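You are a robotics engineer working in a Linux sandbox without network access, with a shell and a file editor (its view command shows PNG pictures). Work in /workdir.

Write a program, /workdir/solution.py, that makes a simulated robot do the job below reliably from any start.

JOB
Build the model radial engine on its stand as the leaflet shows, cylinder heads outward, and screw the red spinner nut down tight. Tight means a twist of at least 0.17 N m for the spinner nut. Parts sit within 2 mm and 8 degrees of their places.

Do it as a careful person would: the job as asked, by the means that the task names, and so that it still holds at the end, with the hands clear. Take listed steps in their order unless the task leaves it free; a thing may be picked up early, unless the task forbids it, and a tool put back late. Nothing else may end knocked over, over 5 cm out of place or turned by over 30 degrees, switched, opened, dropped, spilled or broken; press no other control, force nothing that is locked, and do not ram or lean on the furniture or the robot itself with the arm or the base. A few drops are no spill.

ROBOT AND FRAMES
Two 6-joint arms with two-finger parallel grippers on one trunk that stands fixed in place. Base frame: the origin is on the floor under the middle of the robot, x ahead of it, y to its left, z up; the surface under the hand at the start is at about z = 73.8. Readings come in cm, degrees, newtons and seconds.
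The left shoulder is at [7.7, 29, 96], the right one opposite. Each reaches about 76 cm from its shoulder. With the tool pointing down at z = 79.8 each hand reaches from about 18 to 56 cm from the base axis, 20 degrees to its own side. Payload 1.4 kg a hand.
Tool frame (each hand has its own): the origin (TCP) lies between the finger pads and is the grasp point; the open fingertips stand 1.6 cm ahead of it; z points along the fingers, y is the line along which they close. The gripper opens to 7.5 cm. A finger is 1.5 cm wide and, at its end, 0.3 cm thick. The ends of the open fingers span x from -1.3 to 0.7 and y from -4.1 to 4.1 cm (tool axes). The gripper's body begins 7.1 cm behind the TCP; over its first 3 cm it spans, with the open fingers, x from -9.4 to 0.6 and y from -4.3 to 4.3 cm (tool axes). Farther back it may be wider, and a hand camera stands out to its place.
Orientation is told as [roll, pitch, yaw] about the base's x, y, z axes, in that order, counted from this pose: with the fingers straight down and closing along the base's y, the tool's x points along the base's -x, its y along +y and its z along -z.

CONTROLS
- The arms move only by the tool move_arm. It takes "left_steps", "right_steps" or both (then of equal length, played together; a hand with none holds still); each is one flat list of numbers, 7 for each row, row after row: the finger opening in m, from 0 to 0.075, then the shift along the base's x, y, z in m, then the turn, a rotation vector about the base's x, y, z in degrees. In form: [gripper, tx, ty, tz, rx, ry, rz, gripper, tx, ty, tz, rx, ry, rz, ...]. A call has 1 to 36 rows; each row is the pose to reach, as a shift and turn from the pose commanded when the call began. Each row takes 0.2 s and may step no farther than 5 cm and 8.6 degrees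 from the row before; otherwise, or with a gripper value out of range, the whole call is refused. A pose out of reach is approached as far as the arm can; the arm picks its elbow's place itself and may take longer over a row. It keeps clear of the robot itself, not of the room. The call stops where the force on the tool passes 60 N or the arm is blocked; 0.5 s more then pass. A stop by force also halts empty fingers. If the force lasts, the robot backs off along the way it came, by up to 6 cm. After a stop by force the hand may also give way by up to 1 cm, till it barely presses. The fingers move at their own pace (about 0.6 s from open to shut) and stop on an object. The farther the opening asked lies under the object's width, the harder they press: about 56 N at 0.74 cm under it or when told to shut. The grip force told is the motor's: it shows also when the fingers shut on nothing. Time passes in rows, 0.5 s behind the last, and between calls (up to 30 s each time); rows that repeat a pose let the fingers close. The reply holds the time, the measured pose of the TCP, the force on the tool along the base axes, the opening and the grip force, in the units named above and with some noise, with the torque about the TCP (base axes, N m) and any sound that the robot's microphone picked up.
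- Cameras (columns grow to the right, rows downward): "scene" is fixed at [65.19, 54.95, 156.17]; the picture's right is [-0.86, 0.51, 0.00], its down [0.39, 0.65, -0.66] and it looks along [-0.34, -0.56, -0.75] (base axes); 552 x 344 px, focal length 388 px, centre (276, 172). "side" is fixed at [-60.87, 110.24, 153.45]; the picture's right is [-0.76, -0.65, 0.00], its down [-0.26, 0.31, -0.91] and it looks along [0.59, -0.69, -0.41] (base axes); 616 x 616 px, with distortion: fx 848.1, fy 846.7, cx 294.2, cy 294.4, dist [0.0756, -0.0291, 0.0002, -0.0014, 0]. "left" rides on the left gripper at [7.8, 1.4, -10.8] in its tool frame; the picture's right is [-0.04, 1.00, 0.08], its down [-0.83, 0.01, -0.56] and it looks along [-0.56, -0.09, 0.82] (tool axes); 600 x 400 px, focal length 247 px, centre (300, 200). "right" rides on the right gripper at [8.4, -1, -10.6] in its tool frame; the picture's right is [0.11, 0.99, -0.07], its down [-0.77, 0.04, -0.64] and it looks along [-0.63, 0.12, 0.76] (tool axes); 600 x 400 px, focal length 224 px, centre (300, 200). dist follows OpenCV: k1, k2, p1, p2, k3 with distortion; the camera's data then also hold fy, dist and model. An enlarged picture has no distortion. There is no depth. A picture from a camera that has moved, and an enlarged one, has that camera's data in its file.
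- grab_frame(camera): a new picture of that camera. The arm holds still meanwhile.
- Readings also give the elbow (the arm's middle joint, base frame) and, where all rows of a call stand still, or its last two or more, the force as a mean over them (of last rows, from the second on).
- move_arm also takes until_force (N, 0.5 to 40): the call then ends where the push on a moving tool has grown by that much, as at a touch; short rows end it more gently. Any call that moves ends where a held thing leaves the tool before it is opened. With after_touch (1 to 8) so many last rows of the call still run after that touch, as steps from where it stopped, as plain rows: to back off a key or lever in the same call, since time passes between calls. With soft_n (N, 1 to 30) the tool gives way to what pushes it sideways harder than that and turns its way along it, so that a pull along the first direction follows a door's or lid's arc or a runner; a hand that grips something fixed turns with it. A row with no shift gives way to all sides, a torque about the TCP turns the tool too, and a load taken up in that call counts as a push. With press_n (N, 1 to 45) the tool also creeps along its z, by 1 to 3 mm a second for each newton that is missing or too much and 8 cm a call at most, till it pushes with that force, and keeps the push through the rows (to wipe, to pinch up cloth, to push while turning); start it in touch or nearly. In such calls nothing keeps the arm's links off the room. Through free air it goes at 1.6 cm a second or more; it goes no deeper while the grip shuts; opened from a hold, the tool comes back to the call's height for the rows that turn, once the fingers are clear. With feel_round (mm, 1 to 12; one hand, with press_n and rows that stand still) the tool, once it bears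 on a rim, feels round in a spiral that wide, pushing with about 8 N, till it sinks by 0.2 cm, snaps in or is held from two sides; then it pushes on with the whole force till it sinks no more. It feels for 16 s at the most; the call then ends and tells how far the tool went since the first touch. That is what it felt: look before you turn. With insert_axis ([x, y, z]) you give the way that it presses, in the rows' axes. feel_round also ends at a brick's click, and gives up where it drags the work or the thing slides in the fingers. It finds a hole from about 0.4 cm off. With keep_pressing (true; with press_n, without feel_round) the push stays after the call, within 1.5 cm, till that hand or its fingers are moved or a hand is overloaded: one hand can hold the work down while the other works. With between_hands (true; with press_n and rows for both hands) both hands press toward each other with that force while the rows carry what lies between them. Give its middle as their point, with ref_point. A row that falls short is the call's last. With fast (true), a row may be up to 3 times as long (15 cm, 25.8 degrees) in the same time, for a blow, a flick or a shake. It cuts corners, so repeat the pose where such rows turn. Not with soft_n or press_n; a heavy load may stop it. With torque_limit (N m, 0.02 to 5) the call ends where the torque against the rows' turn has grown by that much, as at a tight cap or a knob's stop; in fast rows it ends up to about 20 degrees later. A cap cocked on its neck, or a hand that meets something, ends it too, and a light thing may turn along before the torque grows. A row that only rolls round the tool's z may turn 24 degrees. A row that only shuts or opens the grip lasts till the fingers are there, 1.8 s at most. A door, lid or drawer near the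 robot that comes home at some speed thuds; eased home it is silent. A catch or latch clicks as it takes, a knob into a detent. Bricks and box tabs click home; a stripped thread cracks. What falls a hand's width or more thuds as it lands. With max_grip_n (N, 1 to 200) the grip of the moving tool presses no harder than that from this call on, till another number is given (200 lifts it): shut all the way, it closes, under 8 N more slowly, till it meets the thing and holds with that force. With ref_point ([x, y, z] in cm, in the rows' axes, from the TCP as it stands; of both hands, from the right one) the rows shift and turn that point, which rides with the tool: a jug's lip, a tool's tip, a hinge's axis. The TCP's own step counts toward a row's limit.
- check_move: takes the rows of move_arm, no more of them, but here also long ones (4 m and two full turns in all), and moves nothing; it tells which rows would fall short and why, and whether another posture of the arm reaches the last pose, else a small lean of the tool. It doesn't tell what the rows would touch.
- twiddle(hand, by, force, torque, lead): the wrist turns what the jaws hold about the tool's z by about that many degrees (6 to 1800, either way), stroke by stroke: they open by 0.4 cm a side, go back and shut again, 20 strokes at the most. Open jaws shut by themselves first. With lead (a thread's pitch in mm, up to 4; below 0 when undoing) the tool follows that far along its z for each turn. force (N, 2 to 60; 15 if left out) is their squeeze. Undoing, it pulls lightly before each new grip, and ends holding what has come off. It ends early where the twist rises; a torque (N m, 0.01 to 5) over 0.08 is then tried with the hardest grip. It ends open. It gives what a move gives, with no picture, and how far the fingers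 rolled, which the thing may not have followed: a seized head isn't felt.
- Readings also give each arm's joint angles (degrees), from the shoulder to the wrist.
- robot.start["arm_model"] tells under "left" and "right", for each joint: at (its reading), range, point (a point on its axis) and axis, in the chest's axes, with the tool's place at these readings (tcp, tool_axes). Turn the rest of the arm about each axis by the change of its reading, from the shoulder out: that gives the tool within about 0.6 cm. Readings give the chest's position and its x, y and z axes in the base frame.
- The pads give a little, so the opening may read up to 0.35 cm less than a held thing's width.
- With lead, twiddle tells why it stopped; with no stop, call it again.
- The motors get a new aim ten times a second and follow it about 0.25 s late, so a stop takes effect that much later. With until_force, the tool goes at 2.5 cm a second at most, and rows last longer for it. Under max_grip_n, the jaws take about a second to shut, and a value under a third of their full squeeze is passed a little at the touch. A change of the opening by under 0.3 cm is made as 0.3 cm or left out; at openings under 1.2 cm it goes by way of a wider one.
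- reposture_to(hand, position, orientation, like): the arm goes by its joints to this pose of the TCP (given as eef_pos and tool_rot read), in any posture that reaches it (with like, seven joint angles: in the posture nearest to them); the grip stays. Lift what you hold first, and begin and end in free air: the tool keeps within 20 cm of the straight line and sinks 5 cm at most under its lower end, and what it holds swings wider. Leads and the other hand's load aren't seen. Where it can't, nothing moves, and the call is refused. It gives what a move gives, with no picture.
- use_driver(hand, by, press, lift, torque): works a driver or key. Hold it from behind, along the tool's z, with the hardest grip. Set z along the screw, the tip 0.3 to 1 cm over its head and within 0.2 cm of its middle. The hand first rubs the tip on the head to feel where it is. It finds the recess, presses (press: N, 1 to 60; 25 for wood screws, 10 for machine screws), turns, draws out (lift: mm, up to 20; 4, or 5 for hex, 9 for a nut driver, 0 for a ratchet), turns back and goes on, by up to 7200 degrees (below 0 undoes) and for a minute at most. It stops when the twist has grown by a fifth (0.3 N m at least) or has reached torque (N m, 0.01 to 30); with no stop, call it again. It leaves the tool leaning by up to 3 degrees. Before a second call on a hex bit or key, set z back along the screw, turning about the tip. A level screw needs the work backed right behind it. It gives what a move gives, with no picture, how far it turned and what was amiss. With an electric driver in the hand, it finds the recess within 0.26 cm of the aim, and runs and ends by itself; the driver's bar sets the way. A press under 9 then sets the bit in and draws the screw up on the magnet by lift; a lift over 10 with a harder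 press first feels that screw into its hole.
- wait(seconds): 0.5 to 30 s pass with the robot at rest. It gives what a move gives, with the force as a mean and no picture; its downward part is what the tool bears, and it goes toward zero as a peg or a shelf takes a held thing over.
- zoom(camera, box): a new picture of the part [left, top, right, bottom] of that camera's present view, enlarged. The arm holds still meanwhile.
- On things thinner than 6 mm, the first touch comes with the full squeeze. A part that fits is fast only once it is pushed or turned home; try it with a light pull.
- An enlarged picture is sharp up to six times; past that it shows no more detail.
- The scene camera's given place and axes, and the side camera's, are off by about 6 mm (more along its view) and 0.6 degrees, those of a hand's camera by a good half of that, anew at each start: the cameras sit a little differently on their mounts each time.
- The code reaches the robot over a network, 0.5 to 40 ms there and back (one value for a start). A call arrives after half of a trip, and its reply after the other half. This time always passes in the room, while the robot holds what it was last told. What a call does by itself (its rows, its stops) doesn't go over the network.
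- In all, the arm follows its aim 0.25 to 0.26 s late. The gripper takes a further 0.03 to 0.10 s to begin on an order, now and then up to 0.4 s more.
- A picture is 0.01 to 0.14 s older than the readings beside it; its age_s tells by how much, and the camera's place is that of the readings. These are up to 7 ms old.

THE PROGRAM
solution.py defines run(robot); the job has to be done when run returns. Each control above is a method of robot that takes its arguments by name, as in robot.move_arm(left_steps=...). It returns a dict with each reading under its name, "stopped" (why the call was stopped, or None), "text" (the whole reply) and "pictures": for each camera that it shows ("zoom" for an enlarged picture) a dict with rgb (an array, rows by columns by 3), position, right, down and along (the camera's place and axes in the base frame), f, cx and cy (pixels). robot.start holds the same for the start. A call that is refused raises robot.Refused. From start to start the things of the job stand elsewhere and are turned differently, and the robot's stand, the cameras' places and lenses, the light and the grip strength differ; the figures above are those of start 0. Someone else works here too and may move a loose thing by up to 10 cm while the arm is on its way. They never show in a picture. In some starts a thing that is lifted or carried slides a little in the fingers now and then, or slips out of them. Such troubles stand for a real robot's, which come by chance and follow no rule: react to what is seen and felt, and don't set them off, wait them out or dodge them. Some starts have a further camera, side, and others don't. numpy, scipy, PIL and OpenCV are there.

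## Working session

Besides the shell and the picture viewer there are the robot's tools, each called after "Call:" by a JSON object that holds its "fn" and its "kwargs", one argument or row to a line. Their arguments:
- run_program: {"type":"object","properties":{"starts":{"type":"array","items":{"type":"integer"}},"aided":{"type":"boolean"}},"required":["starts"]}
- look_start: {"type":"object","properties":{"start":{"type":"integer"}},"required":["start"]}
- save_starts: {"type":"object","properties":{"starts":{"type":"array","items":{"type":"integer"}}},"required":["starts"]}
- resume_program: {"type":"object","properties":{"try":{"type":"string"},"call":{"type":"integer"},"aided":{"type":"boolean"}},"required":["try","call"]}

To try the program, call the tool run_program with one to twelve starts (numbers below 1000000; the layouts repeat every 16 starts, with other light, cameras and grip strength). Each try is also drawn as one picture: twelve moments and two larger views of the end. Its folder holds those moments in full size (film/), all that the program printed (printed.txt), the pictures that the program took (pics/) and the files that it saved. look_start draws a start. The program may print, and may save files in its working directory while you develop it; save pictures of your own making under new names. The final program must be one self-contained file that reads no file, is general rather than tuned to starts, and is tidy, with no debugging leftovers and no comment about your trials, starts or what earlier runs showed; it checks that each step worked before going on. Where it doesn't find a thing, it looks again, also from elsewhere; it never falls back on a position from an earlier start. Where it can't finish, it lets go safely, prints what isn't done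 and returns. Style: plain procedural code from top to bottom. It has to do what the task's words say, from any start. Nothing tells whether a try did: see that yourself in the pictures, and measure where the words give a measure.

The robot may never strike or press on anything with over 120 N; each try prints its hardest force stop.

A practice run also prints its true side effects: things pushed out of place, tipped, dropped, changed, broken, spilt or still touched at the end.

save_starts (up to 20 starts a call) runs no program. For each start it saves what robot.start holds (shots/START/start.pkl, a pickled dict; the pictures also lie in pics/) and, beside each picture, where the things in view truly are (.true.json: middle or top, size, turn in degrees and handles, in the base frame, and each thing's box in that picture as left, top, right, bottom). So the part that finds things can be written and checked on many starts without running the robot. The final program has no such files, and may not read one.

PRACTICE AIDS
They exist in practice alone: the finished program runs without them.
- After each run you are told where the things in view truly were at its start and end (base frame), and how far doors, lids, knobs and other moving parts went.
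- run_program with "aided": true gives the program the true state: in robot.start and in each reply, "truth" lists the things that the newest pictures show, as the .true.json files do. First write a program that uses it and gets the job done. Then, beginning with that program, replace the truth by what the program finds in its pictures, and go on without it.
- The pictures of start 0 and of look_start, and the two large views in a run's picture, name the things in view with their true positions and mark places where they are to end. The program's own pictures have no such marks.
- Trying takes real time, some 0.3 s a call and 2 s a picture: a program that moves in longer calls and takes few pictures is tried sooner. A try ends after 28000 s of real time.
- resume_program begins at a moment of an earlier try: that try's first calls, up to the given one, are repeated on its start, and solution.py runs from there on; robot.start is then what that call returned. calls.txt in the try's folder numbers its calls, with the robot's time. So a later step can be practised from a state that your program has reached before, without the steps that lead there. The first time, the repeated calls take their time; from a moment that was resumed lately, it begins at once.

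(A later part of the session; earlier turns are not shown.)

```bash
cd /workdir && ls && wc -l src/*.py dev/* && cat src/a_head.py src/b_shape.py src/c_models.py
```

```text
data
dev
pics
runs
shots
solution.py
src
start0
tmp
   119 src/a_head.py
   120 src/b_shape.py
   134 src/c_models.py
   189 src/d_vision.py
   166 src/f_motion.py
   133 src/g_looking.py
   215 src/h_finding.py
    86 src/i_survey.py
   188 src/j_planning.py
   220 src/k_handling.py
    74 src/l_nut.py
    37 src/z_run.py
    95 dev/base.py
     8 dev/build.py
    58 dev/hooks.py
    14 dev/ld.py
     3 dev/lg.sh
     4 dev/mo.sh
    15 dev/mont.py
    12 dev/mz.py
     4 dev/sub.py
     8 dev/truth.py
    74 dev/x0.py
    40 dev/x1.py
  2016 total
"""Builds the model radial engine on its stand. Lengths are in cm, angles in degrees, poses are 4 x 4 matrices."""
from itertools import product
from types import SimpleNamespace as Record

import cv2
import numpy as np
from scipy import ndimage
from scipy.optimize import least_squares
from scipy.spatial import ConvexHull
from scipy.spatial.distance import cdist
from scipy.spatial.transform import Rotation


# ---------------------------------------------------------------- geometry

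def unit(v):
    v = np.asarray(v, float)
    return v / np.maximum(np.linalg.norm(v, axis=-1, keepdims=True), 1e-12)


def shift(*xyz):
    pose = np.eye(4)
    pose[:3, 3] = np.ravel(xyz)
    return pose


def spin(axis, angle):
    """Turn about the x (0), y (1) or z (2) axis; an array of angles gives an array of poses."""
    angle = np.radians(angle)
    i, j = (axis + 1) % 3, (axis + 2) % 3
    pose = np.tile(np.eye(4), np.shape(angle) + (1, 1))
    pose[..., i, i] = pose[..., j, j] = np.cos(angle)
    pose[..., j, i] = np.sin(angle)
    pose[..., i, j] = -np.sin(angle)
    return pose


def inverse(pose):
    return np.linalg.inv(pose)


def carry(pose, points):
    return np.asarray(points) @ pose[:3, :3].T + pose[:3, 3]


def nudged(pose, step):
    """The pose shifted by step[:3] and turned about its own origin by the rotation vector step[3:]."""
    out = pose.copy()
    out[:3, :3] = cv2.Rodrigues(np.radians(np.asarray(step[3:], float)))[0] @ pose[:3, :3]
    out[:3, 3] += step[:3]
    return out


def offset(start, end):
    """The step that nudges start onto end."""
    turn = Rotation.from_matrix(end[..., :3, :3] @ start[..., :3, :3].swapaxes(-1, -2)).as_rotvec(degrees=True)
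    return np.concatenate([end[..., :3, 3] - start[..., :3, 3], turn], -1)


def length(v):
    return np.linalg.norm(v, axis=-1)


def angle_between(a, b):
    return np.degrees(np.arccos(np.clip(np.sum(unit(a) * unit(b), axis=-1), -1, 1)))


def lean(pose):
    return angle_between(pose[..., :3, 2], (0, 0, 1))


def heading(pose):
    return np.degrees(np.arctan2(pose[1, 0], pose[0, 0]))


# ---------------------------------------------------------------- the arms' kinematics

SIDE = {"left": 1, "right": -1}
OTHER = {"left": "right", "right": "left"}
SHOULDER = {"left": np.array([6, 30, 96.0]), "right": np.array([6, -30, 96.0])}
SHOULDER_OUT, UPPER_ARM, FOREARM, FOREARM_BEND, WRIST = 2.0, 26.4, 25.224, 13.76, 7.4
WRIST_TO_TCP = np.array([4.4, 0, 16.63])
JOINT_LOW = np.array([-148, -88, 14, -88, 2, -118.0])
JOINT_HIGH = np.array([173, 118, 175, 88, 178, 118.0])
POINT_DOWN = np.diag([-1.0, 1, -1, 1])


def links(hand, q):
    """Poses of shoulder, elbow, wrist, wrist's end and tool at the joint angles q."""
    q, side = np.asarray(q, float), SIDE[hand]
    shoulder = shift(SHOULDER[hand]) @ spin(2, -side * q[..., 0]) @ shift(SHOULDER_OUT, 0, 0) @ spin(1, q[..., 1])
    elbow = shoulder @ shift(0, 0, UPPER_ARM) @ spin(1, q[..., 2] - FOREARM_BEND)
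    wrist = elbow @ shift(0, 0, FOREARM) @ spin(1, q[..., 3] + FOREARM_BEND)
    end = wrist @ shift(0, 0, WRIST) @ spin(0, side * (90 - q[..., 4]))
    return shoulder, elbow, wrist, end, end @ spin(2, -side * q[..., 5]) @ shift(WRIST_TO_TCP)


def tool_at(hand, q):
    return links(hand, q)[-1]


def joints_for(hand, pose):
    """Joint angles for tool poses, and how many degrees they keep from their limits (below 0: out of reach)."""
    side, axes = SIDE[hand], pose[..., :3, :3]
    end = pose[..., :3, 3] - axes @ WRIST_TO_TCP - SHOULDER[hand]
    swing = np.degrees(np.arctan2(end[..., 1], end[..., 0]))
    local = spin(2, -swing)[..., :3, :3] @ axes
    pitch = np.arctan2(local[..., 0, 2], local[..., 2, 2]) % (2 * np.pi)
    out = length(end[..., :2]) - SHOULDER_OUT - WRIST * np.sin(pitch)
    up = end[..., 2] - WRIST * np.cos(pitch)
    stretch = (out ** 2 + up ** 2 - UPPER_ARM ** 2 - FOREARM ** 2) / (2 * UPPER_ARM * FOREARM)
    bend = np.arccos(np.clip(stretch, -1, 1))
    rise = np.degrees(np.arctan2(out, up) - np.arctan2(FOREARM * np.sin(bend), UPPER_ARM + FOREARM * np.cos(bend)))
    elbow = np.degrees(bend) + FOREARM_BEND
    q = np.stack([-side * swing, rise, elbow, np.degrees(pitch) - rise - elbow,
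                  90 + side * np.degrees(np.arcsin(np.clip(local[..., 1, 2], -1, 1))),
                  -side * np.degrees(np.arctan2(local[..., 1, 0], local[..., 1, 1]))], -1)
    room = np.minimum(q - JOINT_LOW, JOINT_HIGH - q).min(-1)
    return q, np.minimum(room, 60 * (1 - stretch))


# ---------------------------------------------------------------- shapes: edges to look for, solids that hide and block

def solid(points):
    """The convex hull of the points."""
    points = np.reshape(points, (-1, 3))
    hull = ConvexHull(points)
    middle = (points.min(0) + points.max(0)) / 2
    planes = hull.equations[np.unique(hull.equations.round(3), axis=0, return_index=True)[1]]
    return Record(planes=planes, corners=points[hull.vertices], middle=middle, radius=length(points - middle).max())


def loft(rings, filled=True, drawn=True):
    """A surface through rings of points. Its edge samples hold place, direction, both face normals and length."""
    rings = np.asarray(rings, float)
    ahead = np.roll(rings, -1, 1)
    faces = unit(np.cross(ahead[1:] - rings[:-1], rings[1:] - ahead[:-1]))
    edges = np.vstack([np.dstack([rings[:-1], rings[1:], faces, np.roll(faces, 1, 1)]).reshape(-1, 12),
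                       np.dstack([rings[1:-1], ahead[1:-1], faces[:-1], faces[1:]]).reshape(-1, 12)])
    span = edges[:, 3:6] - edges[:, :3]
    counts = np.ceil(length(span) / 0.0913).astype(int) * drawn
    index = np.repeat(np.arange(len(edges)), counts)
    along = (np.arange(len(index)) - (np.cumsum(counts) - counts)[index] + 0.5) / counts[index]
    samples = np.c_[edges[index, :3] + along[:, None] * span[index], unit(span[index]), edges[index, 6:],
                    length(span[index]) / counts[index]]
    return Record(edges=samples, solids=[solid(rings)] if filled else [])


def lathe(profile, pose=np.eye(4), sides=48, **options):
    """A turned surface; the profile lists (radius, height), from below outward and up."""
    angle = np.arange(sides) * 2 * np.pi / sides
    return loft([carry(pose, np.c_[r * np.cos(angle), r * np.sin(angle), np.full(sides, z)]) for r, z in profile],
                **options)


def slab(sections, pose=np.eye(4), **options):
    """A body of rectangular sections (x0, x1, y0, y1, z), from below upward."""
    rings = [[(x0, y0, z), (x1, y0, z), (x1, y1, z), (x0, y1, z)] for x0, x1, y0, y1, z in sections]
    rings = [[np.mean(rings[0], 0)] * 4] + rings + [[np.mean(rings[-1], 0)] * 4]
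    return loft(carry(pose, rings), **options)


def box(x0, x1, y0, y1, z0, z1, pose=np.eye(4), **options):
    return slab([(x0, x1, y0, y1, z0), (x0, x1, y0, y1, z1)], pose, **options)


def rod(start, end, radius, **options):
    span = np.subtract(end, start)
    pose = shift(start) @ spin(2, np.degrees(np.arctan2(span[1], span[0]))) @ spin(1, angle_between(span, (0, 0, 1)))
    return lathe([(0, 0), (radius, 0), (radius, length(span)), (0, length(span))], pose, 16, **options)


def joined(*pieces):
    edges = np.vstack([piece.edges for piece in pieces])
    solids = [one for piece in pieces for one in piece.solids]
    corners = np.vstack([one.corners for one in solids])
    return Record(edges=edges, sharp=angle_between(edges[:, 6:9], edges[:, 9:12]) > 33, solids=solids,
                  middles=np.array([one.middle for one in solids]), radii=np.array([one.radius for one in solids]),
                  hull=solid(corners))


def scaled(shape, factor):
    solids = [Record(planes=one.planes * (1, 1, 1, factor), corners=one.corners * factor, middle=one.middle * factor,
                     radius=one.radius * factor) for one in shape.solids]
    return joined(Record(edges=shape.edges * np.r_[[factor] * 3, np.ones(9), factor], solids=solids))


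def moved(shape, pose):
    edges = np.c_[carry(pose, shape.edges[:, :3]), (shape.edges[:, 3:12].reshape(-1, 3) @ pose[:3, :3].T).reshape(-1, 9),
                  shape.edges[:, 12]]
    return Record(edges=edges, solids=[solid(carry(pose, one.corners)) for one in shape.solids])


def skin(shape, spacing):
    """Points spread over the surface of a shape's solids."""
    points = [one.corners for one in shape.solids]
    for one in shape.solids:
        for triangle in one.corners[ConvexHull(one.corners).simplices]:
            n = int(2 * np.ptp(triangle, axis=0).max() / spacing) + 1
            points.append(np.array([(i, j, n - i - j) for i in range(n + 1) for j in range(n + 1 - i)]) @ triangle / n)
    points = np.vstack(points)
    return points[np.unique((points / spacing).round(), axis=0, return_index=True)[1]]


def distances(points, bodies, reach):
    """How far each point is from the bodies, given as (shape, pose): reach at the most, below 0 inside."""
    nearest = np.full(len(points), float(reach))
    for shape, pose in bodies:
        apart = points - carry(pose, shape.hull.middle)
        index = np.flatnonzero(np.einsum("ij,ij->i", apart, apart) < (shape.hull.radius + reach) ** 2)
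        if len(index):
            local = (points[index] - pose[:3, 3]) @ pose[:3, :3]
            close = cdist(shape.middles, local) < shape.radii[:, None] + reach
            for k in np.flatnonzero(close.any(1)):
                planes, which = shape.solids[k].planes, index[close[k]]
                nearest[which] = np.minimum(nearest[which], (planes[:, :3] @ local[close[k]].T + planes[:, 3:]).max(0))
    return nearest


def hidden(points, eye, bodies):
    """Which points the bodies hide from the eye."""
    covered = np.zeros(len(points), bool)
    for shape, pose in bodies:
        back = inverse(pose)
        origin = carry(back, eye)
        rays = carry(back, points) - origin
        far = length(rays)
        middles = shape.middles - origin
        nearest = np.clip(middles @ rays.T / far, 0, far)
        passing = (middles ** 2).sum(1)[:, None] - nearest * (2 * middles @ rays.T / far - nearest)
        close = passing < shape.radii[:, None] ** 2
        for k in np.flatnonzero(close.any(1)):
            which = np.flatnonzero(close[k] & ~covered)
            planes = shape.solids[k].planes
            slope = rays[which] @ planes[:, :3].T + 1e-12
            crossing = -(planes[:, :3] @ origin + planes[:, 3] + 0.012) / slope
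            entry = np.where(slope < 0, crossing, 0).max(1, initial=0)
            covered[which] = entry < np.where(slope > 0, crossing, 1).min(1, initial=1)
    return covered


# ---------------------------------------------------------------- the kit and the gripper, at nominal size

PLATE_RADIUS, PLATE_TOP, CASE_TOP, SOCKET_DEPTH, PIN_HEIGHT = 9.7, 3.2, 6.21, 1.2, 0.615
SHAFT_LENGTH, BORE, CYLINDER_OUT, BARREL_HEIGHT = 9.79, 0.525, 7.18, 1.6
PIN_ANGLES = 10 + 40 * np.arange(9)


def stand_shape():
    pin = [(0, 0), (0.234, 0), (0.234, 0.335), (0.199, 0.466), (0.129, 0.568), (0, PIN_HEIGHT)]
    floor = CASE_TOP - SOCKET_DEPTH
    return joined(lathe([(0, 0), (7.74, 0), (7.74, 0.95), (0, 0.95)]),
                  lathe([(0, 2.608), (PLATE_RADIUS, 2.608), (PLATE_RADIUS, 3.144), (0, PLATE_TOP)], sides=96),
                  lathe([(0, PLATE_TOP), (4.221, PLATE_TOP), (4.221, 5.976), (4.039, CASE_TOP), (0, CASE_TOP)], sides=72),
                  lathe([(2.5, CASE_TOP), (2.008, CASE_TOP), (2.008, floor), (0, floor)], spin(2, 45), 4, filled=False),
                  *[lathe(pin, spin(2, angle) @ shift(out, 0, PLATE_TOP), 16)
                    for angle, out in product(PIN_ANGLES, (5.517, 8.43))])


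def crankshaft_shape():
    return joined(box(-1.39, 1.39, -1.39, 1.39, 0, 1.2), lathe([(0, 1.2), (0.497, 1.2), (0.497, 8.6), (0.283, 8.82)]),
                  lathe([(0.283, 8.82), (0.283, 9.69), (0.2, SHAFT_LENGTH), (0, SHAFT_LENGTH)], sides=24))


def rocker_shape(side):
    around = np.radians(np.add.outer([0, 90, 180, 270], [0, 30, 60, 90]).ravel())
    corners = (2.2, 0.7 * side) + np.repeat([(0.3, 0.2), (-0.3, 0.2), (-0.3, -0.2), (0.3, -0.2)], 4, 0)
    levels = [(0.002, 1.906), (0.095, 1.931), (0.165, 2.0), (0.19, 2.096), (0.19, 2.75), (0.165, 2.845),
              (0.095, 2.915), (0.002, 2.94)]
    rings = [np.c_[corners + r * np.c_[np.cos(around), np.sin(around)], np.full(16, z)] for r, z in levels]
    return loft([[rings[0].mean(0)] * 16, *rings, [rings[-1].mean(0)] * 16])


def cylinder_shape(fine):
    """The head points along x."""
    axis = shift(0, 0, BARREL_HEIGHT) @ spin(1, 90)
    profiles = [[(0, -2.7), (1.086, -2.7), (1.086, -2.489), (0, -2.489)],
                [(0, 1.91), (1.08, 1.91), (0.896, 2.304), (0, 2.304)]]
    if fine:
        fins = [(-2.39 + 0.24 * k, 1.236) for k in range(13)] + [(0.61 + 0.24 * k, 1.388) for k in range(6)]
        profiles += [[(0, x), (r, x), (r, x + 0.1), (0, x + 0.1)] for x, r in fins]
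        profiles += [[(0.971, -2.489), (0.971, 0.61)], [(1.113, 0.61), (1.113, 1.91)]]
    else:
        profiles += [[(1.236, -2.39), (1.236, 0.61)], [(0, 0.61), (1.388, 0.61), (1.388, 1.91), (0, 1.91)]]
    return joined(box(-2.397, 1.993, -0.795, 0.795, 0, 0.693), *[lathe(profile, axis, 32) for profile in profiles],
                  *[rod((-2.609, 0.298 * side, 2.86), (1.9, 0.709 * side, 2.933), 0.06) for side in (1, -1)],
                  rocker_shape(1), rocker_shape(-1))


def disc_shape(*rim):
    return joined(lathe([(BORE, 0), (rim[0][0], 0), *rim, (BORE, rim[-1][1]), (BORE, 0)]))


def gear_shape(root, tip, height, teeth):
    angle = np.add.outer(np.arange(teeth), [-0.29, -0.28, 0.28, 0.29]).ravel() * 2 * np.pi / teeth
    rim = np.tile([root, tip, tip, root], teeth)
    rings = [np.c_[r * np.cos(angle), r * np.sin(angle), np.full(len(angle), z)]
             for r, z in ((BORE, 0), (rim, 0), (rim, height), (BORE, height), (BORE, 0))]
    return joined(loft(rings, filled=False), lathe([(root, 0), (root, height)], drawn=False))


def ring_shape(fine):
    turns = spin(2, np.arange(0, 360, 20))
    stud = [(0, 1.045), (0.188, 1.045), (0.188, 1.288), (0, 1.288)]
    wall = [(3.007, 0), (4, 0), (4, 0.904), (3.859, 1.045), (3.148, 1.045), (3.007, 0.904), (3.007, 0), (4, 0)]
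    return joined(lathe(wall, sides=72, filled=False),
                  *[box(3.04, 3.92, -0.62, 0.62, 0, 0.95, turn, drawn=False) for turn in turns],
                  *[lathe(stud, turn @ shift(3.508, 0, 0), 12) for turn in turns if fine])


def propeller_shape():
    around = np.arange(24) * np.pi / 12
    sections = [(1.1, 0.748, 0.45, 24), (2.99, 0.852, 0.35, 22), (5.44, 1.292, 0.15, 14), (8.47, 1.237, 0.1, 11),
                (10.42, 0.863, 0.1, 9), (11.23, 0.307, 0.05, 9), (11.23, 0, 0, 0)]
    rings = [carry(shift(x, 0, 0.7) @ spin(0, twist), np.c_[0 * around, wide * np.cos(around), thick * np.sin(around)])
             for x, wide, thick, twist in sections]
    return joined(disc_shape((1.4, 1.4)), loft(rings), loft(carry(spin(2, 180), rings)))


def nut_shape():
    return joined(lathe([(0, 0), (1.306, 0), (1.306, 0.971), (1.171, 1.65), (0.824, 2.3), (0.06, 2.95), (0, 2.95)]))


def resize_kit(w, scale):
    """Describes the stand and each kind of part, in the leaflet's order, at the given size.

    period: the turn after which a part looks the same (0: round); tooth: the same for its fine shape;
    rests: turns about its x axis at which it can lie; colour: against a board of (100, 100, 100)."""
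    table = [
        ("crankshaft", crankshaft_shape(), None, 90, 0, (0, 97), (65, 69, 76)),
        ("cylinder", cylinder_shape(False), cylinder_shape(True), 360, 0, (0, 75, -75, 105, -105, 180), (19, 20, 21)),
        ("brass gear", disc_shape((2.9, 1.3)), gear_shape(2.815, 2.91, 1.3, 44), 0, 360 / 44, (0,), (52, 43, 19)),
        ("ignition ring", ring_shape(False), ring_shape(True), 0, 20, (0,), (55, 38, 20)),
        ("gear cover", disc_shape((2.7, 0.89), (1.9, 1.4)), None, 0, 0, (0, 180), (57, 67, 77)),
        ("steel gear", disc_shape((1.695, 1.1)), gear_shape(1.606, 1.705, 1.1, 26), 0, 360 / 26, (0, 90), (62, 67, 74)),
        ("nose case", disc_shape((2.0, 0.89), (1.2, 1.4)), None, 0, 0, (0, 180, 90), (31, 45, 61)),
        ("spacer", disc_shape((1.1, 1.1)), None, 0, 0, (0, 90), (19, 20, 21)),
        ("propeller", propeller_shape(), None, 180, 0, (0,), (72, 52, 40)),
        ("spinner nut", nut_shape(), None, 0, 0, (0, 100), (57, 21, 20))]
    w.scale, w.stand_shape, w.kinds = scale, scaled(stand_shape(), scale), {}
    for name, rough, fine, period, tooth, rests, colour in table:
        shape = scaled(rough, scale)
        w.kinds[name] = Record(name=name, shape=shape, fine=scaled(fine, scale) if fine else shape, period=period,
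                               tooth=tooth, rests=[resting(shape, spin(0, angle)) for angle in rests],
                               colour=np.array(colour), skin=skin(shape, 0.7),
                               count=len(PIN_ANGLES) if name == "cylinder" else 1)


def resting(shape, pose, floor=0.0):
    """The pose raised or lowered so that the shape touches the floor."""
    return shift(0, 0, floor - carry(pose, shape.hull.corners)[:, 2].min()) @ pose


def finger_shape():
    """The finger on the tool's +y side, with the gripper shut."""
    sections = [(-6.232, 0.608, 0.34, 2.277, -4.7), (-2.888, 0.619, 0.095, 0.741, -1.045),
                (-0.611, 0.625, 0, 0.296, 1.45), (-0.361, 0.475, 0.02, 0.216, 1.6), (0.175, 0.175, 0.1, 0.1, 1.6)]
    rings = [[(x0, y0, z), (x1, y0, z), (x1, y1, z), (x0, min(y1, 1.04), z)] for x0, x1, y0, y1, z in sections]
    return joined(loft(rings, filled=False), loft(rings[:2], drawn=False), loft(rings[1:], drawn=False),
                  slab([(-9.8, 0.6, 0.3, 2.3, -6.9), (-9.8, 0.6, 0.3, 2.3, -5.2), (-6.2, 0.6, 0.34, 2.27, -4.7)],
                       drawn=False))


FINGER = finger_shape()
MIRROR = np.diag([1.0, -1, 1, 1])
PALM = joined(box(-9.4, 0.6, -4.3, 4.3, -10, -7.1), rod((-4.4, 0, -10), (-4.4, 0, -20), 3.0))
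WRIST_MOTORS = skin(joined(rod((3, 0, 6.5), (-11, 0, 6.5), 3.5), rod((0, -4, 0), (0, 4, 0), 3.8)), 1.6)
TRUNK = joined(box(-10, 16.9, -46, 46, 78.5, 93.3), rod((0, 0, 89), (0, 0, 160), 8),
               *[rod(shoulder - (0, 0, 7), shoulder + (0, 0, 5), 8) for shoulder in SHOULDER.values()])


def gripper_bodies(tool, gap):
    return [(PALM, tool), (FINGER, tool @ shift(0, gap / 2, 0)), (FINGER, tool @ MIRROR @ shift(0, gap / 2, 0))]
```

```bash
cd /workdir && cat src/d_vision.py src/f_motion.py
```

```text
# ---------------------------------------------------------------- fitting shapes to pictures

def as_view(picture):
    """A picture with its camera's pose; own lists the bodies of the gripper that it rides on."""
    pose = shift(picture["position"])
    axes = np.c_[picture["right"], picture["down"], picture["along"]]
    pose[:3, :3] = Rotation.from_matrix(axes).as_matrix()
    return Record(rgb=np.asarray(picture["rgb"], np.uint8), pose=pose, f=picture["f"], own=[],
                  centre=np.array([picture["cx"], picture["cy"]]) - 0.5)


def project(view, points):
    local = (points - view.pose[:3, 3]) @ view.pose[:3, :3]
    return view.centre + view.f * local[..., :2] / np.maximum(local[..., 2:], 0.1)


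def sight(view, pixels):
    flat = (np.asarray(pixels, float) - view.centre) / view.f
    return unit(flat @ view.pose[:3, :2].T + view.pose[:3, 2])


def in_frame(view, pixels, border=2):
    return np.all((pixels > border) & (pixels < np.array(view.rgb.shape[1::-1]) - 1 - border), axis=-1)


def cropped(view, point, radius):
    """The part of a view that shows what lies within a radius of a point."""
    right = unit(np.cross(view.pose[:3, 1], point - view.pose[:3, 3]))
    down = np.cross(unit(point - view.pose[:3, 3]), right)
    corners = point + radius * np.array([right + down, right - down, down - right, -right - down])
    full = np.array(view.rgb.shape[1::-1])
    ahead = carry(inverse(view.pose), corners)[:, 2].min() > 1
    pixels = project(view, corners) if ahead else np.array([(0, 0), full])
    low = np.clip(pixels.min(0) - 8, 0, full - 4).astype(int)
    high = np.clip(pixels.max(0) + 8, low + 4, full).astype(int)
    return Record(rgb=view.rgb[low[1]:high[1], low[0]:high[0]], pose=view.pose, f=view.f, centre=view.centre - low,
                  own=view.own, smoothed={})


def smoothed(view, blur):
    """The picture blurred, with its dark tones spread and its colours stressed."""
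    if blur not in view.smoothed:
        tones = np.sqrt(cv2.GaussianBlur(view.rgb.astype(np.float32), (0, 0), blur) + 8) * 20
        mix = np.array([[0.33, 0.34, 0.33], [0.7, -0.7, 0], [0.4, 0.4, -0.8]], np.float32)
        view.smoothed[blur] = cv2.transform(tones, mix)
    return view.smoothed[blur]


def sample(image, pixels):
    pixels = np.asarray(pixels, np.float32)
    return cv2.remap(image, pixels, None, cv2.INTER_LINEAR, borderMode=cv2.BORDER_REPLICATE)


def outline(view, shape, pose, others=(), spacing=3.0):
    """Evenly spread points on the edges that should show: index in the shape, place, direction and weight."""
    edges = shape.edges
    toward = carry(inverse(pose), view.pose[:3, 3]) - edges[:, :3]
    first = np.einsum("ij,ij->i", toward, edges[:, 6:9]) > 0
    second = np.einsum("ij,ij->i", toward, edges[:, 9:12]) > 0
    index = np.flatnonzero((first != second) | (shape.sharp & first))
    toward = toward[index]
    extent = view.f * edges[index, 12] * length(np.cross(edges[index, 3:6], toward)) / length(toward) ** 2
    weights = np.diff(np.floor(np.cumsum(extent) / spacing), prepend=0)
    index, weights = index[weights > 0], weights[weights > 0]
    points = carry(pose, edges[index, :3])
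    keep = in_frame(view, project(view, points))
    keep[keep] = ~hidden(points[keep], view.pose[:3, 3], [(shape, pose), *view.own, *others])
    return index[keep], points[keep], edges[index[keep], 3:6] @ pose[:3, :3].T, weights[keep]


def across(view, points, directions):
    """Pixels of edge points and the edges' normals in the picture."""
    pixels = project(view, points)
    along = unit(project(view, points + 0.01 * directions) - pixels)
    return pixels, along[:, ::-1] * (1, -1)


def edge_peaks(view, pixels, normals, blur, reach):
    """Along each normal: the offsets of the picture's edges that run the same way, and their strengths (0 to 1)."""
    stride = max(0.5, blur / 1.5)
    steps = np.arange(-np.ceil(reach / stride) - 2, np.ceil(reach / stride) + 3) * stride
    line = pixels[:, None] + steps[:, None] * normals[:, None]
    beside = normals[:, None, ::-1] * (1.0, -1.0) * max(1.0, blur)
    one, two = sample(smoothed(view, blur), line + beside), sample(smoothed(view, blur), line - beside)
    slope = length((one + two)[:, 2:] - (one + two)[:, :-2]) / (4 * stride)
    sideways = length(one - two)[:, 2:-2] / (2 * max(1.0, blur))
    before, here, after = slope[:, :-2], slope[:, 1:-1], slope[:, 2:]
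    contrast = here * np.hypot(blur, 0.8) * 2.5
    strength = ((here > before) & (here >= after)) * contrast ** 2 / (contrast ** 2 + 12.0 ** 2)
    strength *= here ** 2 / (here ** 2 + 4 * sideways ** 2 + 1e-9)
    fraction = np.clip((after - before) / np.maximum(2 * (2 * here - before - after), 1e-6), -0.5, 0.5)
    return steps[2:-2] + stride * fraction, strength


def pixel_rates(view, points, pixels, normals):
    """How far each edge point moves along its normal in the picture for a shift along x, y and z."""
    depth = (points - view.pose[:3, 3]) @ view.pose[:3, 2]
    local = np.c_[normals * view.f, -np.sum(normals * (pixels - view.centre), 1)] / depth[:, None]
    return local @ view.pose[:3, :3].T


def stiffness(shifts, turns, axes=np.eye(3)):
    """Weights of a belief about a pose, from its spreads along and about the given axes."""
    frame = np.kron(np.eye(2), axes[:3, :3])
    return frame @ np.diag(1 / np.r_[np.ones(3) * shifts, np.ones(3) * turns] ** 2) @ frame.T


def fit(views, shape, pose, belief, others=(), slack=0.25, expected=None):
    """Moves a shape from a pose that is off by about slack until its edges lie on those in the views."""
    expected = pose if expected is None else expected
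    result = Record(pose=pose, support=0.0, seen=0.0, weights=belief)
    views = [cropped(view, carry(pose, shape.hull.middle), 1.2 * shape.hull.radius + 4 * slack) for view in views]
    scales = [view.f / length(pose[:3, 3] - view.pose[:3, 3]) for view in views]
    rounds = max(1, int(np.ceil(np.log(slack * max(scales) / 0.7) / np.log(1.6)))) + 2
    for stage in range(rounds):
        sets = []
        for view, scale in zip(views, scales):
            spread = max(0.7, slack * scale / 1.6 ** stage)
            blur = 0.7 if spread < 2.5 else 1.5 if spread < 6 else 3.0
            _, points, directions, weights = outline(view, shape, pose, others, 3.0 if spread < 2.5 else 6.0)
            if len(points) > 5:
                pixels, normals = across(view, points, directions)
                rates = pixel_rates(view, points, pixels, normals)
                rates = np.c_[rates, np.radians(np.cross(points - pose[:3, 3], rates))]
                sets.append((rates, weights, spread, *edge_peaks(view, pixels, normals, blur, 3 * spread + 1)))
        if not sets:
            return Record(pose=pose, support=0.0, seen=0.0, weights=belief)
        step = np.zeros(6)
        for _ in range(5):
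            matrix, pull, found, seen = belief.copy(), belief @ offset(pose, expected), 0.0, 0.0
            for rates, weights, spread, places, strength in sets:
                miss = places - (rates @ step)[:, None]
                votes = strength * np.exp(-0.5 * (miss / spread) ** 2)
                total = votes.sum(1) + 1e-9
                trust = weights * total / (total + 0.3) / (4 * spread ** 2)
                matrix += rates.T @ (rates * trust[:, None])
                pull += rates.T @ (trust * (votes * places).sum(1) / total)
                found += weights @ np.sqrt((strength * np.exp(-0.5 * (miss / 1.2) ** 2)).max(1))
                seen += weights.sum()
            step = np.linalg.solve(matrix, pull)
        pose = nudged(pose, step)
        result = Record(pose=pose, support=found / seen, seen=seen, weights=matrix)
    return result


def edge_map(view, middle, half, cell):
    """A small view aimed at a point, cell cm a pixel, with the strength and doubled direction of its edges."""
    view, toward = cropped(view, middle, half), middle - view.pose[:3, 3]
    right = unit(np.cross(view.pose[:3, 1], toward))
    pose = view.pose.copy()
    pose[:3, :3] = np.c_[right, np.cross(unit(toward), right), unit(toward)]
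    size = 2 * int(half / cell) + 1
    small = Record(pose=pose, f=length(toward) / cell, centre=np.full(2, size // 2), own=view.own,
                   rgb=np.empty((size, size, 0)))
    grid = np.dstack(np.meshgrid(np.arange(size), np.arange(size)))
    pixels = project(view, pose[:3, 3] + sight(small, grid))
    blur = max(0.7, round(1.4 * length(pixels[size // 2, size // 2] - pixels[size // 2, size // 2 + 1])) / 2)
    image = sample(smoothed(view, blur), pixels)
    dx, dy = cv2.Sobel(image, -1, 1, 0, scale=0.3), cv2.Sobel(image, -1, 0, 1, scale=0.3)
    power = (dx ** 2 + dy ** 2).sum(2)
    small.valid = ndimage.binary_erosion(in_frame(view, pixels))
    small.strength = power / (power + 12.0 ** 2) * small.valid
    small.direction = np.arctan2(2 * (dx * dy).sum(2), (dx ** 2 - dy ** 2).sum(2))
    return small


def search(view, shape, poses, reach, others=(), cell=0.08):
    """Slides the shape, in each of the poses, across the view; returns (score, pose) pairs, the best first."""
    middle = np.mean([carry(pose, shape.hull.middle) for pose in poses], 0)
    small = edge_map(view, middle, 1.1 * shape.hull.radius + reach + 0.3, cell)
    span = int(reach / cell)
    layers = []
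    for k in range(12):
        layer = (small.strength * np.exp(4 * (np.cos(small.direction - k * np.pi / 6) - 1))).astype(np.float32)
        layer = cv2.GaussianBlur(layer, (0, 0), 0.8) - 0.7 * cv2.GaussianBlur(layer, (0, 0), 5)
        layers.append(np.pad(layer, span))
    windows = np.lib.stride_tricks.sliding_window_view(np.array(layers), (2 * span + 1,) * 2, axis=(1, 2))
    results = []
    for pose in poses:
        _, points, directions, weights = outline(small, shape, pose, others, 2.5)
        pixels, normals = across(small, points, directions)
        column, row = pixels.round().astype(int).T
        layer = np.round(np.arctan2(normals[:, 1], normals[:, 0]) * 12 / np.pi).astype(int) % 12
        scores = np.tensordot(weights.astype(np.float32), windows[layer, row, column], 1) / (weights.sum() + 10)
        down, right = np.subtract(np.unravel_index(scores.argmax(), scores.shape), span)
        results.append((scores.max(), shift(small.pose[:3, :2] @ (right, down) * cell) @ pose))
    return sorted(results, key=lambda result: -result[0])


# ---------------------------------------------------------------- moving the arms

OPEN = 7.5
DRAG = np.array([0.38, 0.7, 0.4, 0.5, 0.55, 0.38])
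BACKLASH = np.array([0.12, 0.04, 0, 0, 0.1, 0.04])
LEVERS = np.array([[0, 1, 0, 0, 0, 0], [0, 0.8, 1, 0, 0, 0], [0, 0.3, 0.35, 1, 0, 0], [0, 0, 0, 0, 1, 0]])
FINGER_SKIN = np.vstack([skin(Record(solids=[one]), spacing) for one, spacing in zip(FINGER.solids, (0.7, 0.35, 1.2))])


def new_arm(hand, start):
    """What is known of an arm: its camera's mount, its joints' errors, and the lag that friction gives them."""
    mount = inverse(read_pose(start, hand)) @ as_view(start["pictures"][hand]).pose
    camera = joined(box(-1.4, 1.4, -1.4, 1.4, -2.8, 0.2, mount), rod(carry(mount, (0, 0, -1.3)), (-4.4, 0, -13), 0.7))
    return Record(hand=hand, mount=mount, lens=as_view(start["pictures"][hand]), errors=np.zeros(12), held=None,
                  aim=None, opening=OPEN, failed=[], sag=np.zeros(6), drag=DRAG.copy(), way=np.zeros(6),
                  skin=np.vstack([skin(PALM, 1.4), skin(camera, 1.0)]))


def read_pose(reply, hand):
    pose = shift(reply[hand + "_eef_pos"])
    pose[:3, :3] = Rotation.from_euler("xyz", reply[hand + "_tool_rot"], degrees=True).as_matrix()
    return pose @ POINT_DOWN


def misreading(errors, q):
    """How far the joints truly are from their readings: a fixed offset each, and a bend under the arm's weight."""
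    slopes = np.concatenate([np.cumsum(q[..., 1:4], -1), q[..., 4:5]], -1) - (0, FOREARM_BEND, 0, 90)
    return errors[:6] + errors[6:12] * (np.sin(np.radians(slopes)) @ LEVERS)


def take_in(w, reply):
    w.reply = reply
    for hand, arm in w.arms.items():
        arm.readings = joints_for(hand, read_pose(reply, hand))[0] - BACKLASH * arm.way
        arm.q = arm.readings + misreading(arm.errors, arm.readings)
        arm.tool = tool_at(hand, arm.q)
        arm.gap = reply[hand + "_finger_gap"]


def play(w, arm, commands, **options):
    """Sends rows of joint angles. After a call that ended early, the pose that the arm aims at is no longer known."""
    poses = tool_at(arm.hand, commands - misreading(arm.errors, np.array(commands)))
    aim = read_pose(w.reply, arm.hand) if arm.aim is None else arm.aim
    rows = []
    for start, end in zip([aim, *poses], poses):
        step = offset(start, end)
        count = int(max(length(step[:3]) / 4.8, length(step[3:]) / 7.5)) + 1
        rows += [nudged(start, step * (k + 1) / count) for k in range(count)]
    while rows:
        steps = np.array([offset(aim, row) for row in rows[:36]])
        steps = steps[np.cumsum(length(steps[:, 3:]) > 85) == 0]
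        flat = np.c_[np.full(len(steps), arm.opening / 100), steps[:, :3] / 100, steps[:, 3:]].ravel().tolist()
        take_in(w, w.robot.move_arm(**{arm.hand + "_steps": flat}, **options))
        if w.reply["stopped"] or any("out of reach" in key for key in w.reply):
            note("STOPPED", w.reply["stopped"], [(k, v) for k, v in w.reply.items() if "reach" in k])  #dev
            arm.aim = None
            return False
        aim, rows = rows[len(steps) - 1], rows[len(steps):]
    if arm.aim is not None:
        arm.aim = aim
    return True


def renew_aim(w, arm):
    """In free air: tells the arm an absolute pose, so that the pose it aims at is known again."""
    reply = w.reply
    take_in(w, w.robot.reposture_to(hand=arm.hand, position=reply[arm.hand + "_eef_pos"],
                                    orientation=reply[arm.hand + "_tool_rot"], like=reply[arm.hand + "_joint angles"]))
    arm.aim = read_pose(reply, arm.hand)


def leading(arm, path, pace):
    """Rows along a path of joint angles, eased at both ends, with each joint told a little ahead of its friction."""
    path = np.vstack([arm.q, path])
    poses = tool_at(arm.hand, path)
    steps = np.array([offset(start, end) for start, end in zip(poses, poses[1:])])
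    done = np.r_[0, np.cumsum(np.maximum(length(steps[:, :3]) / pace, length(steps[:, 3:]) / min(6, 4 * pace)) + 1e-9)]
    time = np.linspace(0, 1, int(1.2 * done[-1]) + 3)[1:]
    time = (time + time ** 2 * (3 - 2 * time)) / 2 * done[-1]
    rows, anchor = [], arm.q
    for row in np.transpose([np.interp(time, done, joint) for joint in path.T]):
        moving = abs(row - anchor) > 0.04
        arm.way, anchor = np.where(moving, np.sign(row - anchor), arm.way), np.where(moving, row, anchor)
        rows.append(row + arm.sag + arm.way * arm.drag)
    return rows + rows[-1:]


def follow(w, arm, path, pace=3.0):
    """Moves through free air along a path of joint angles, and learns the joints' lag from where they come to rest."""
    if not play(w, arm, leading(arm, path, pace)):
        return False
    miss = np.clip(path[-1] - arm.q, -0.8, 0.8)
    arm.sag = np.clip(arm.sag + 0.35 * miss, -1.5, 1.5)
    arm.drag = np.clip(arm.drag + 0.08 * arm.way * miss, 0.4 * DRAG, 2.5 * DRAG)
    return True


def straight(arm, start, end):
    """Joint angles along the straight line between two tool poses, and the least room that they leave."""
    step = offset(start, end)
    count = int(max(length(step[:3]), length(step[3:]) / 4)) + 1
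    path, room = joints_for(arm.hand, np.array([nudged(start, step * (k + 1) / count) for k in range(count)]))
    return path, room.min()


def slide(w, arm, pose, pace=1.0):
    return follow(w, arm, straight(arm, arm.tool, pose)[0], pace)


def push(w, arm, poses, pace):
    """Moves through poses at which the tool may meet something; the soft joints then press it on lightly."""
    path = np.vstack([straight(arm, start, end)[0] for start, end in zip([arm.tool, *poses], poses)])
    return play(w, arm, leading(arm, path, pace))


def set_fingers(w, arm, opening, **options):
    arm.opening = float(np.clip(opening, 0, OPEN))
    take_in(w, w.robot.move_arm(**{arm.hand + "_steps": [arm.opening / 100, 0, 0, 0, 0, 0, 0] * 3}, **options))


def clearance(arm, q, opening, bodies, load=np.zeros((0, 3))):
    """How far hand, wrist and load keep from the bodies at these joint angles, beyond a margin that grows upward."""
    finger = FINGER_SKIN + (0, opening / 2, 0)
    hand = np.vstack([finger, finger * (1, -1, 1), arm.skin])
    margins = np.r_[np.interp(length(hand - (0, 0, 1.6)), (4, 9, 14), (0.1, 0.15, 0.7)), np.zeros(len(load)),
                    np.ones(len(WRIST_MOTORS))]
    _, _, wrist, _, tool = links(arm.hand, np.atleast_2d(q))
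    points = np.hstack([local @ pose[:, :3, :3].transpose(0, 2, 1) + pose[:, None, :3, 3]
                        for pose, local in ((tool, np.vstack([hand, load])), (wrist, WRIST_MOTORS))])
    return (distances(points.reshape(-1, 3), bodies, 3.0).reshape(len(tool), -1) - margins).min(1)


def travel(w, arm, pose):
    """Goes to a pose by the lowest way that keeps clear of everything known."""
    if arm.aim is None:
        renew_aim(w, arm)
    ends = np.array([arm.tool, pose])
    inward = unit((SHOULDER[arm.hand] - ends[:, :3, 3]) * (1, 1, 0))
    load = carry(arm.held.in_hand, arm.held.kind.skin) if arm.held else np.zeros((0, 3))
    bodies, best, best_path = obstacles(w), -np.inf, None
    for rise, back in sorted(product((0, 3, 6, 10, 15, 21), (0, 3, 9, 16, -5)), key=lambda way: way[0] + abs(way[1])):
        vias = ends.copy()
        vias[:, :3, 3] += back * inward * (back * (ends[:, 0, 3] - 33) > 0)[:, None]
        vias[:, 2, 3] = np.maximum(ends[:, 2, 3] + min(rise, 2), ends[:, 2, 3].min() + rise)
        (up, room), (down, other_room) = straight(arm, ends[0], vias[0]), straight(arm, vias[1], ends[1])
        if (rise or back) and min(room, other_room) < 1:
            continue
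        far = joints_for(arm.hand, vias[1])[0]
        over = np.linspace(up[-1], far, int(abs(far - up[-1]) @ (0.5, 0.3, 0.3, 0.15, 0.15, 0.1)) + 2)
        path = np.vstack([arm.q, up, over, down])
        free = clearance(arm, path, max(arm.gap, arm.opening), bodies, load)
        away = length(tool_at(arm.hand, path)[:, None, :3, 3] - ends[:, :3, 3])
        spare = (free - np.minimum(1.5, (free[[0, -1]] - 0.3 + 0.15 * away).min(1))).min()
        if spare > best:
            best, best_path = spare, path[1:]
        if spare >= 0:
            break
    if best < 0: note("tight travel", best)  #dev
    return best > -1.0 and follow(w, arm, best_path, 2.5 if arm.held else 3.8)


def park(w, arm):
    pose = shift(28, 48 * SIDE[arm.hand], 102) @ spin(2, 25 * SIDE[arm.hand]) @ spin(1, -15) @ POINT_DOWN
    return length(arm.tool[:3, 3] - pose[:3, 3]) < 5 or travel(w, arm, pose)
```

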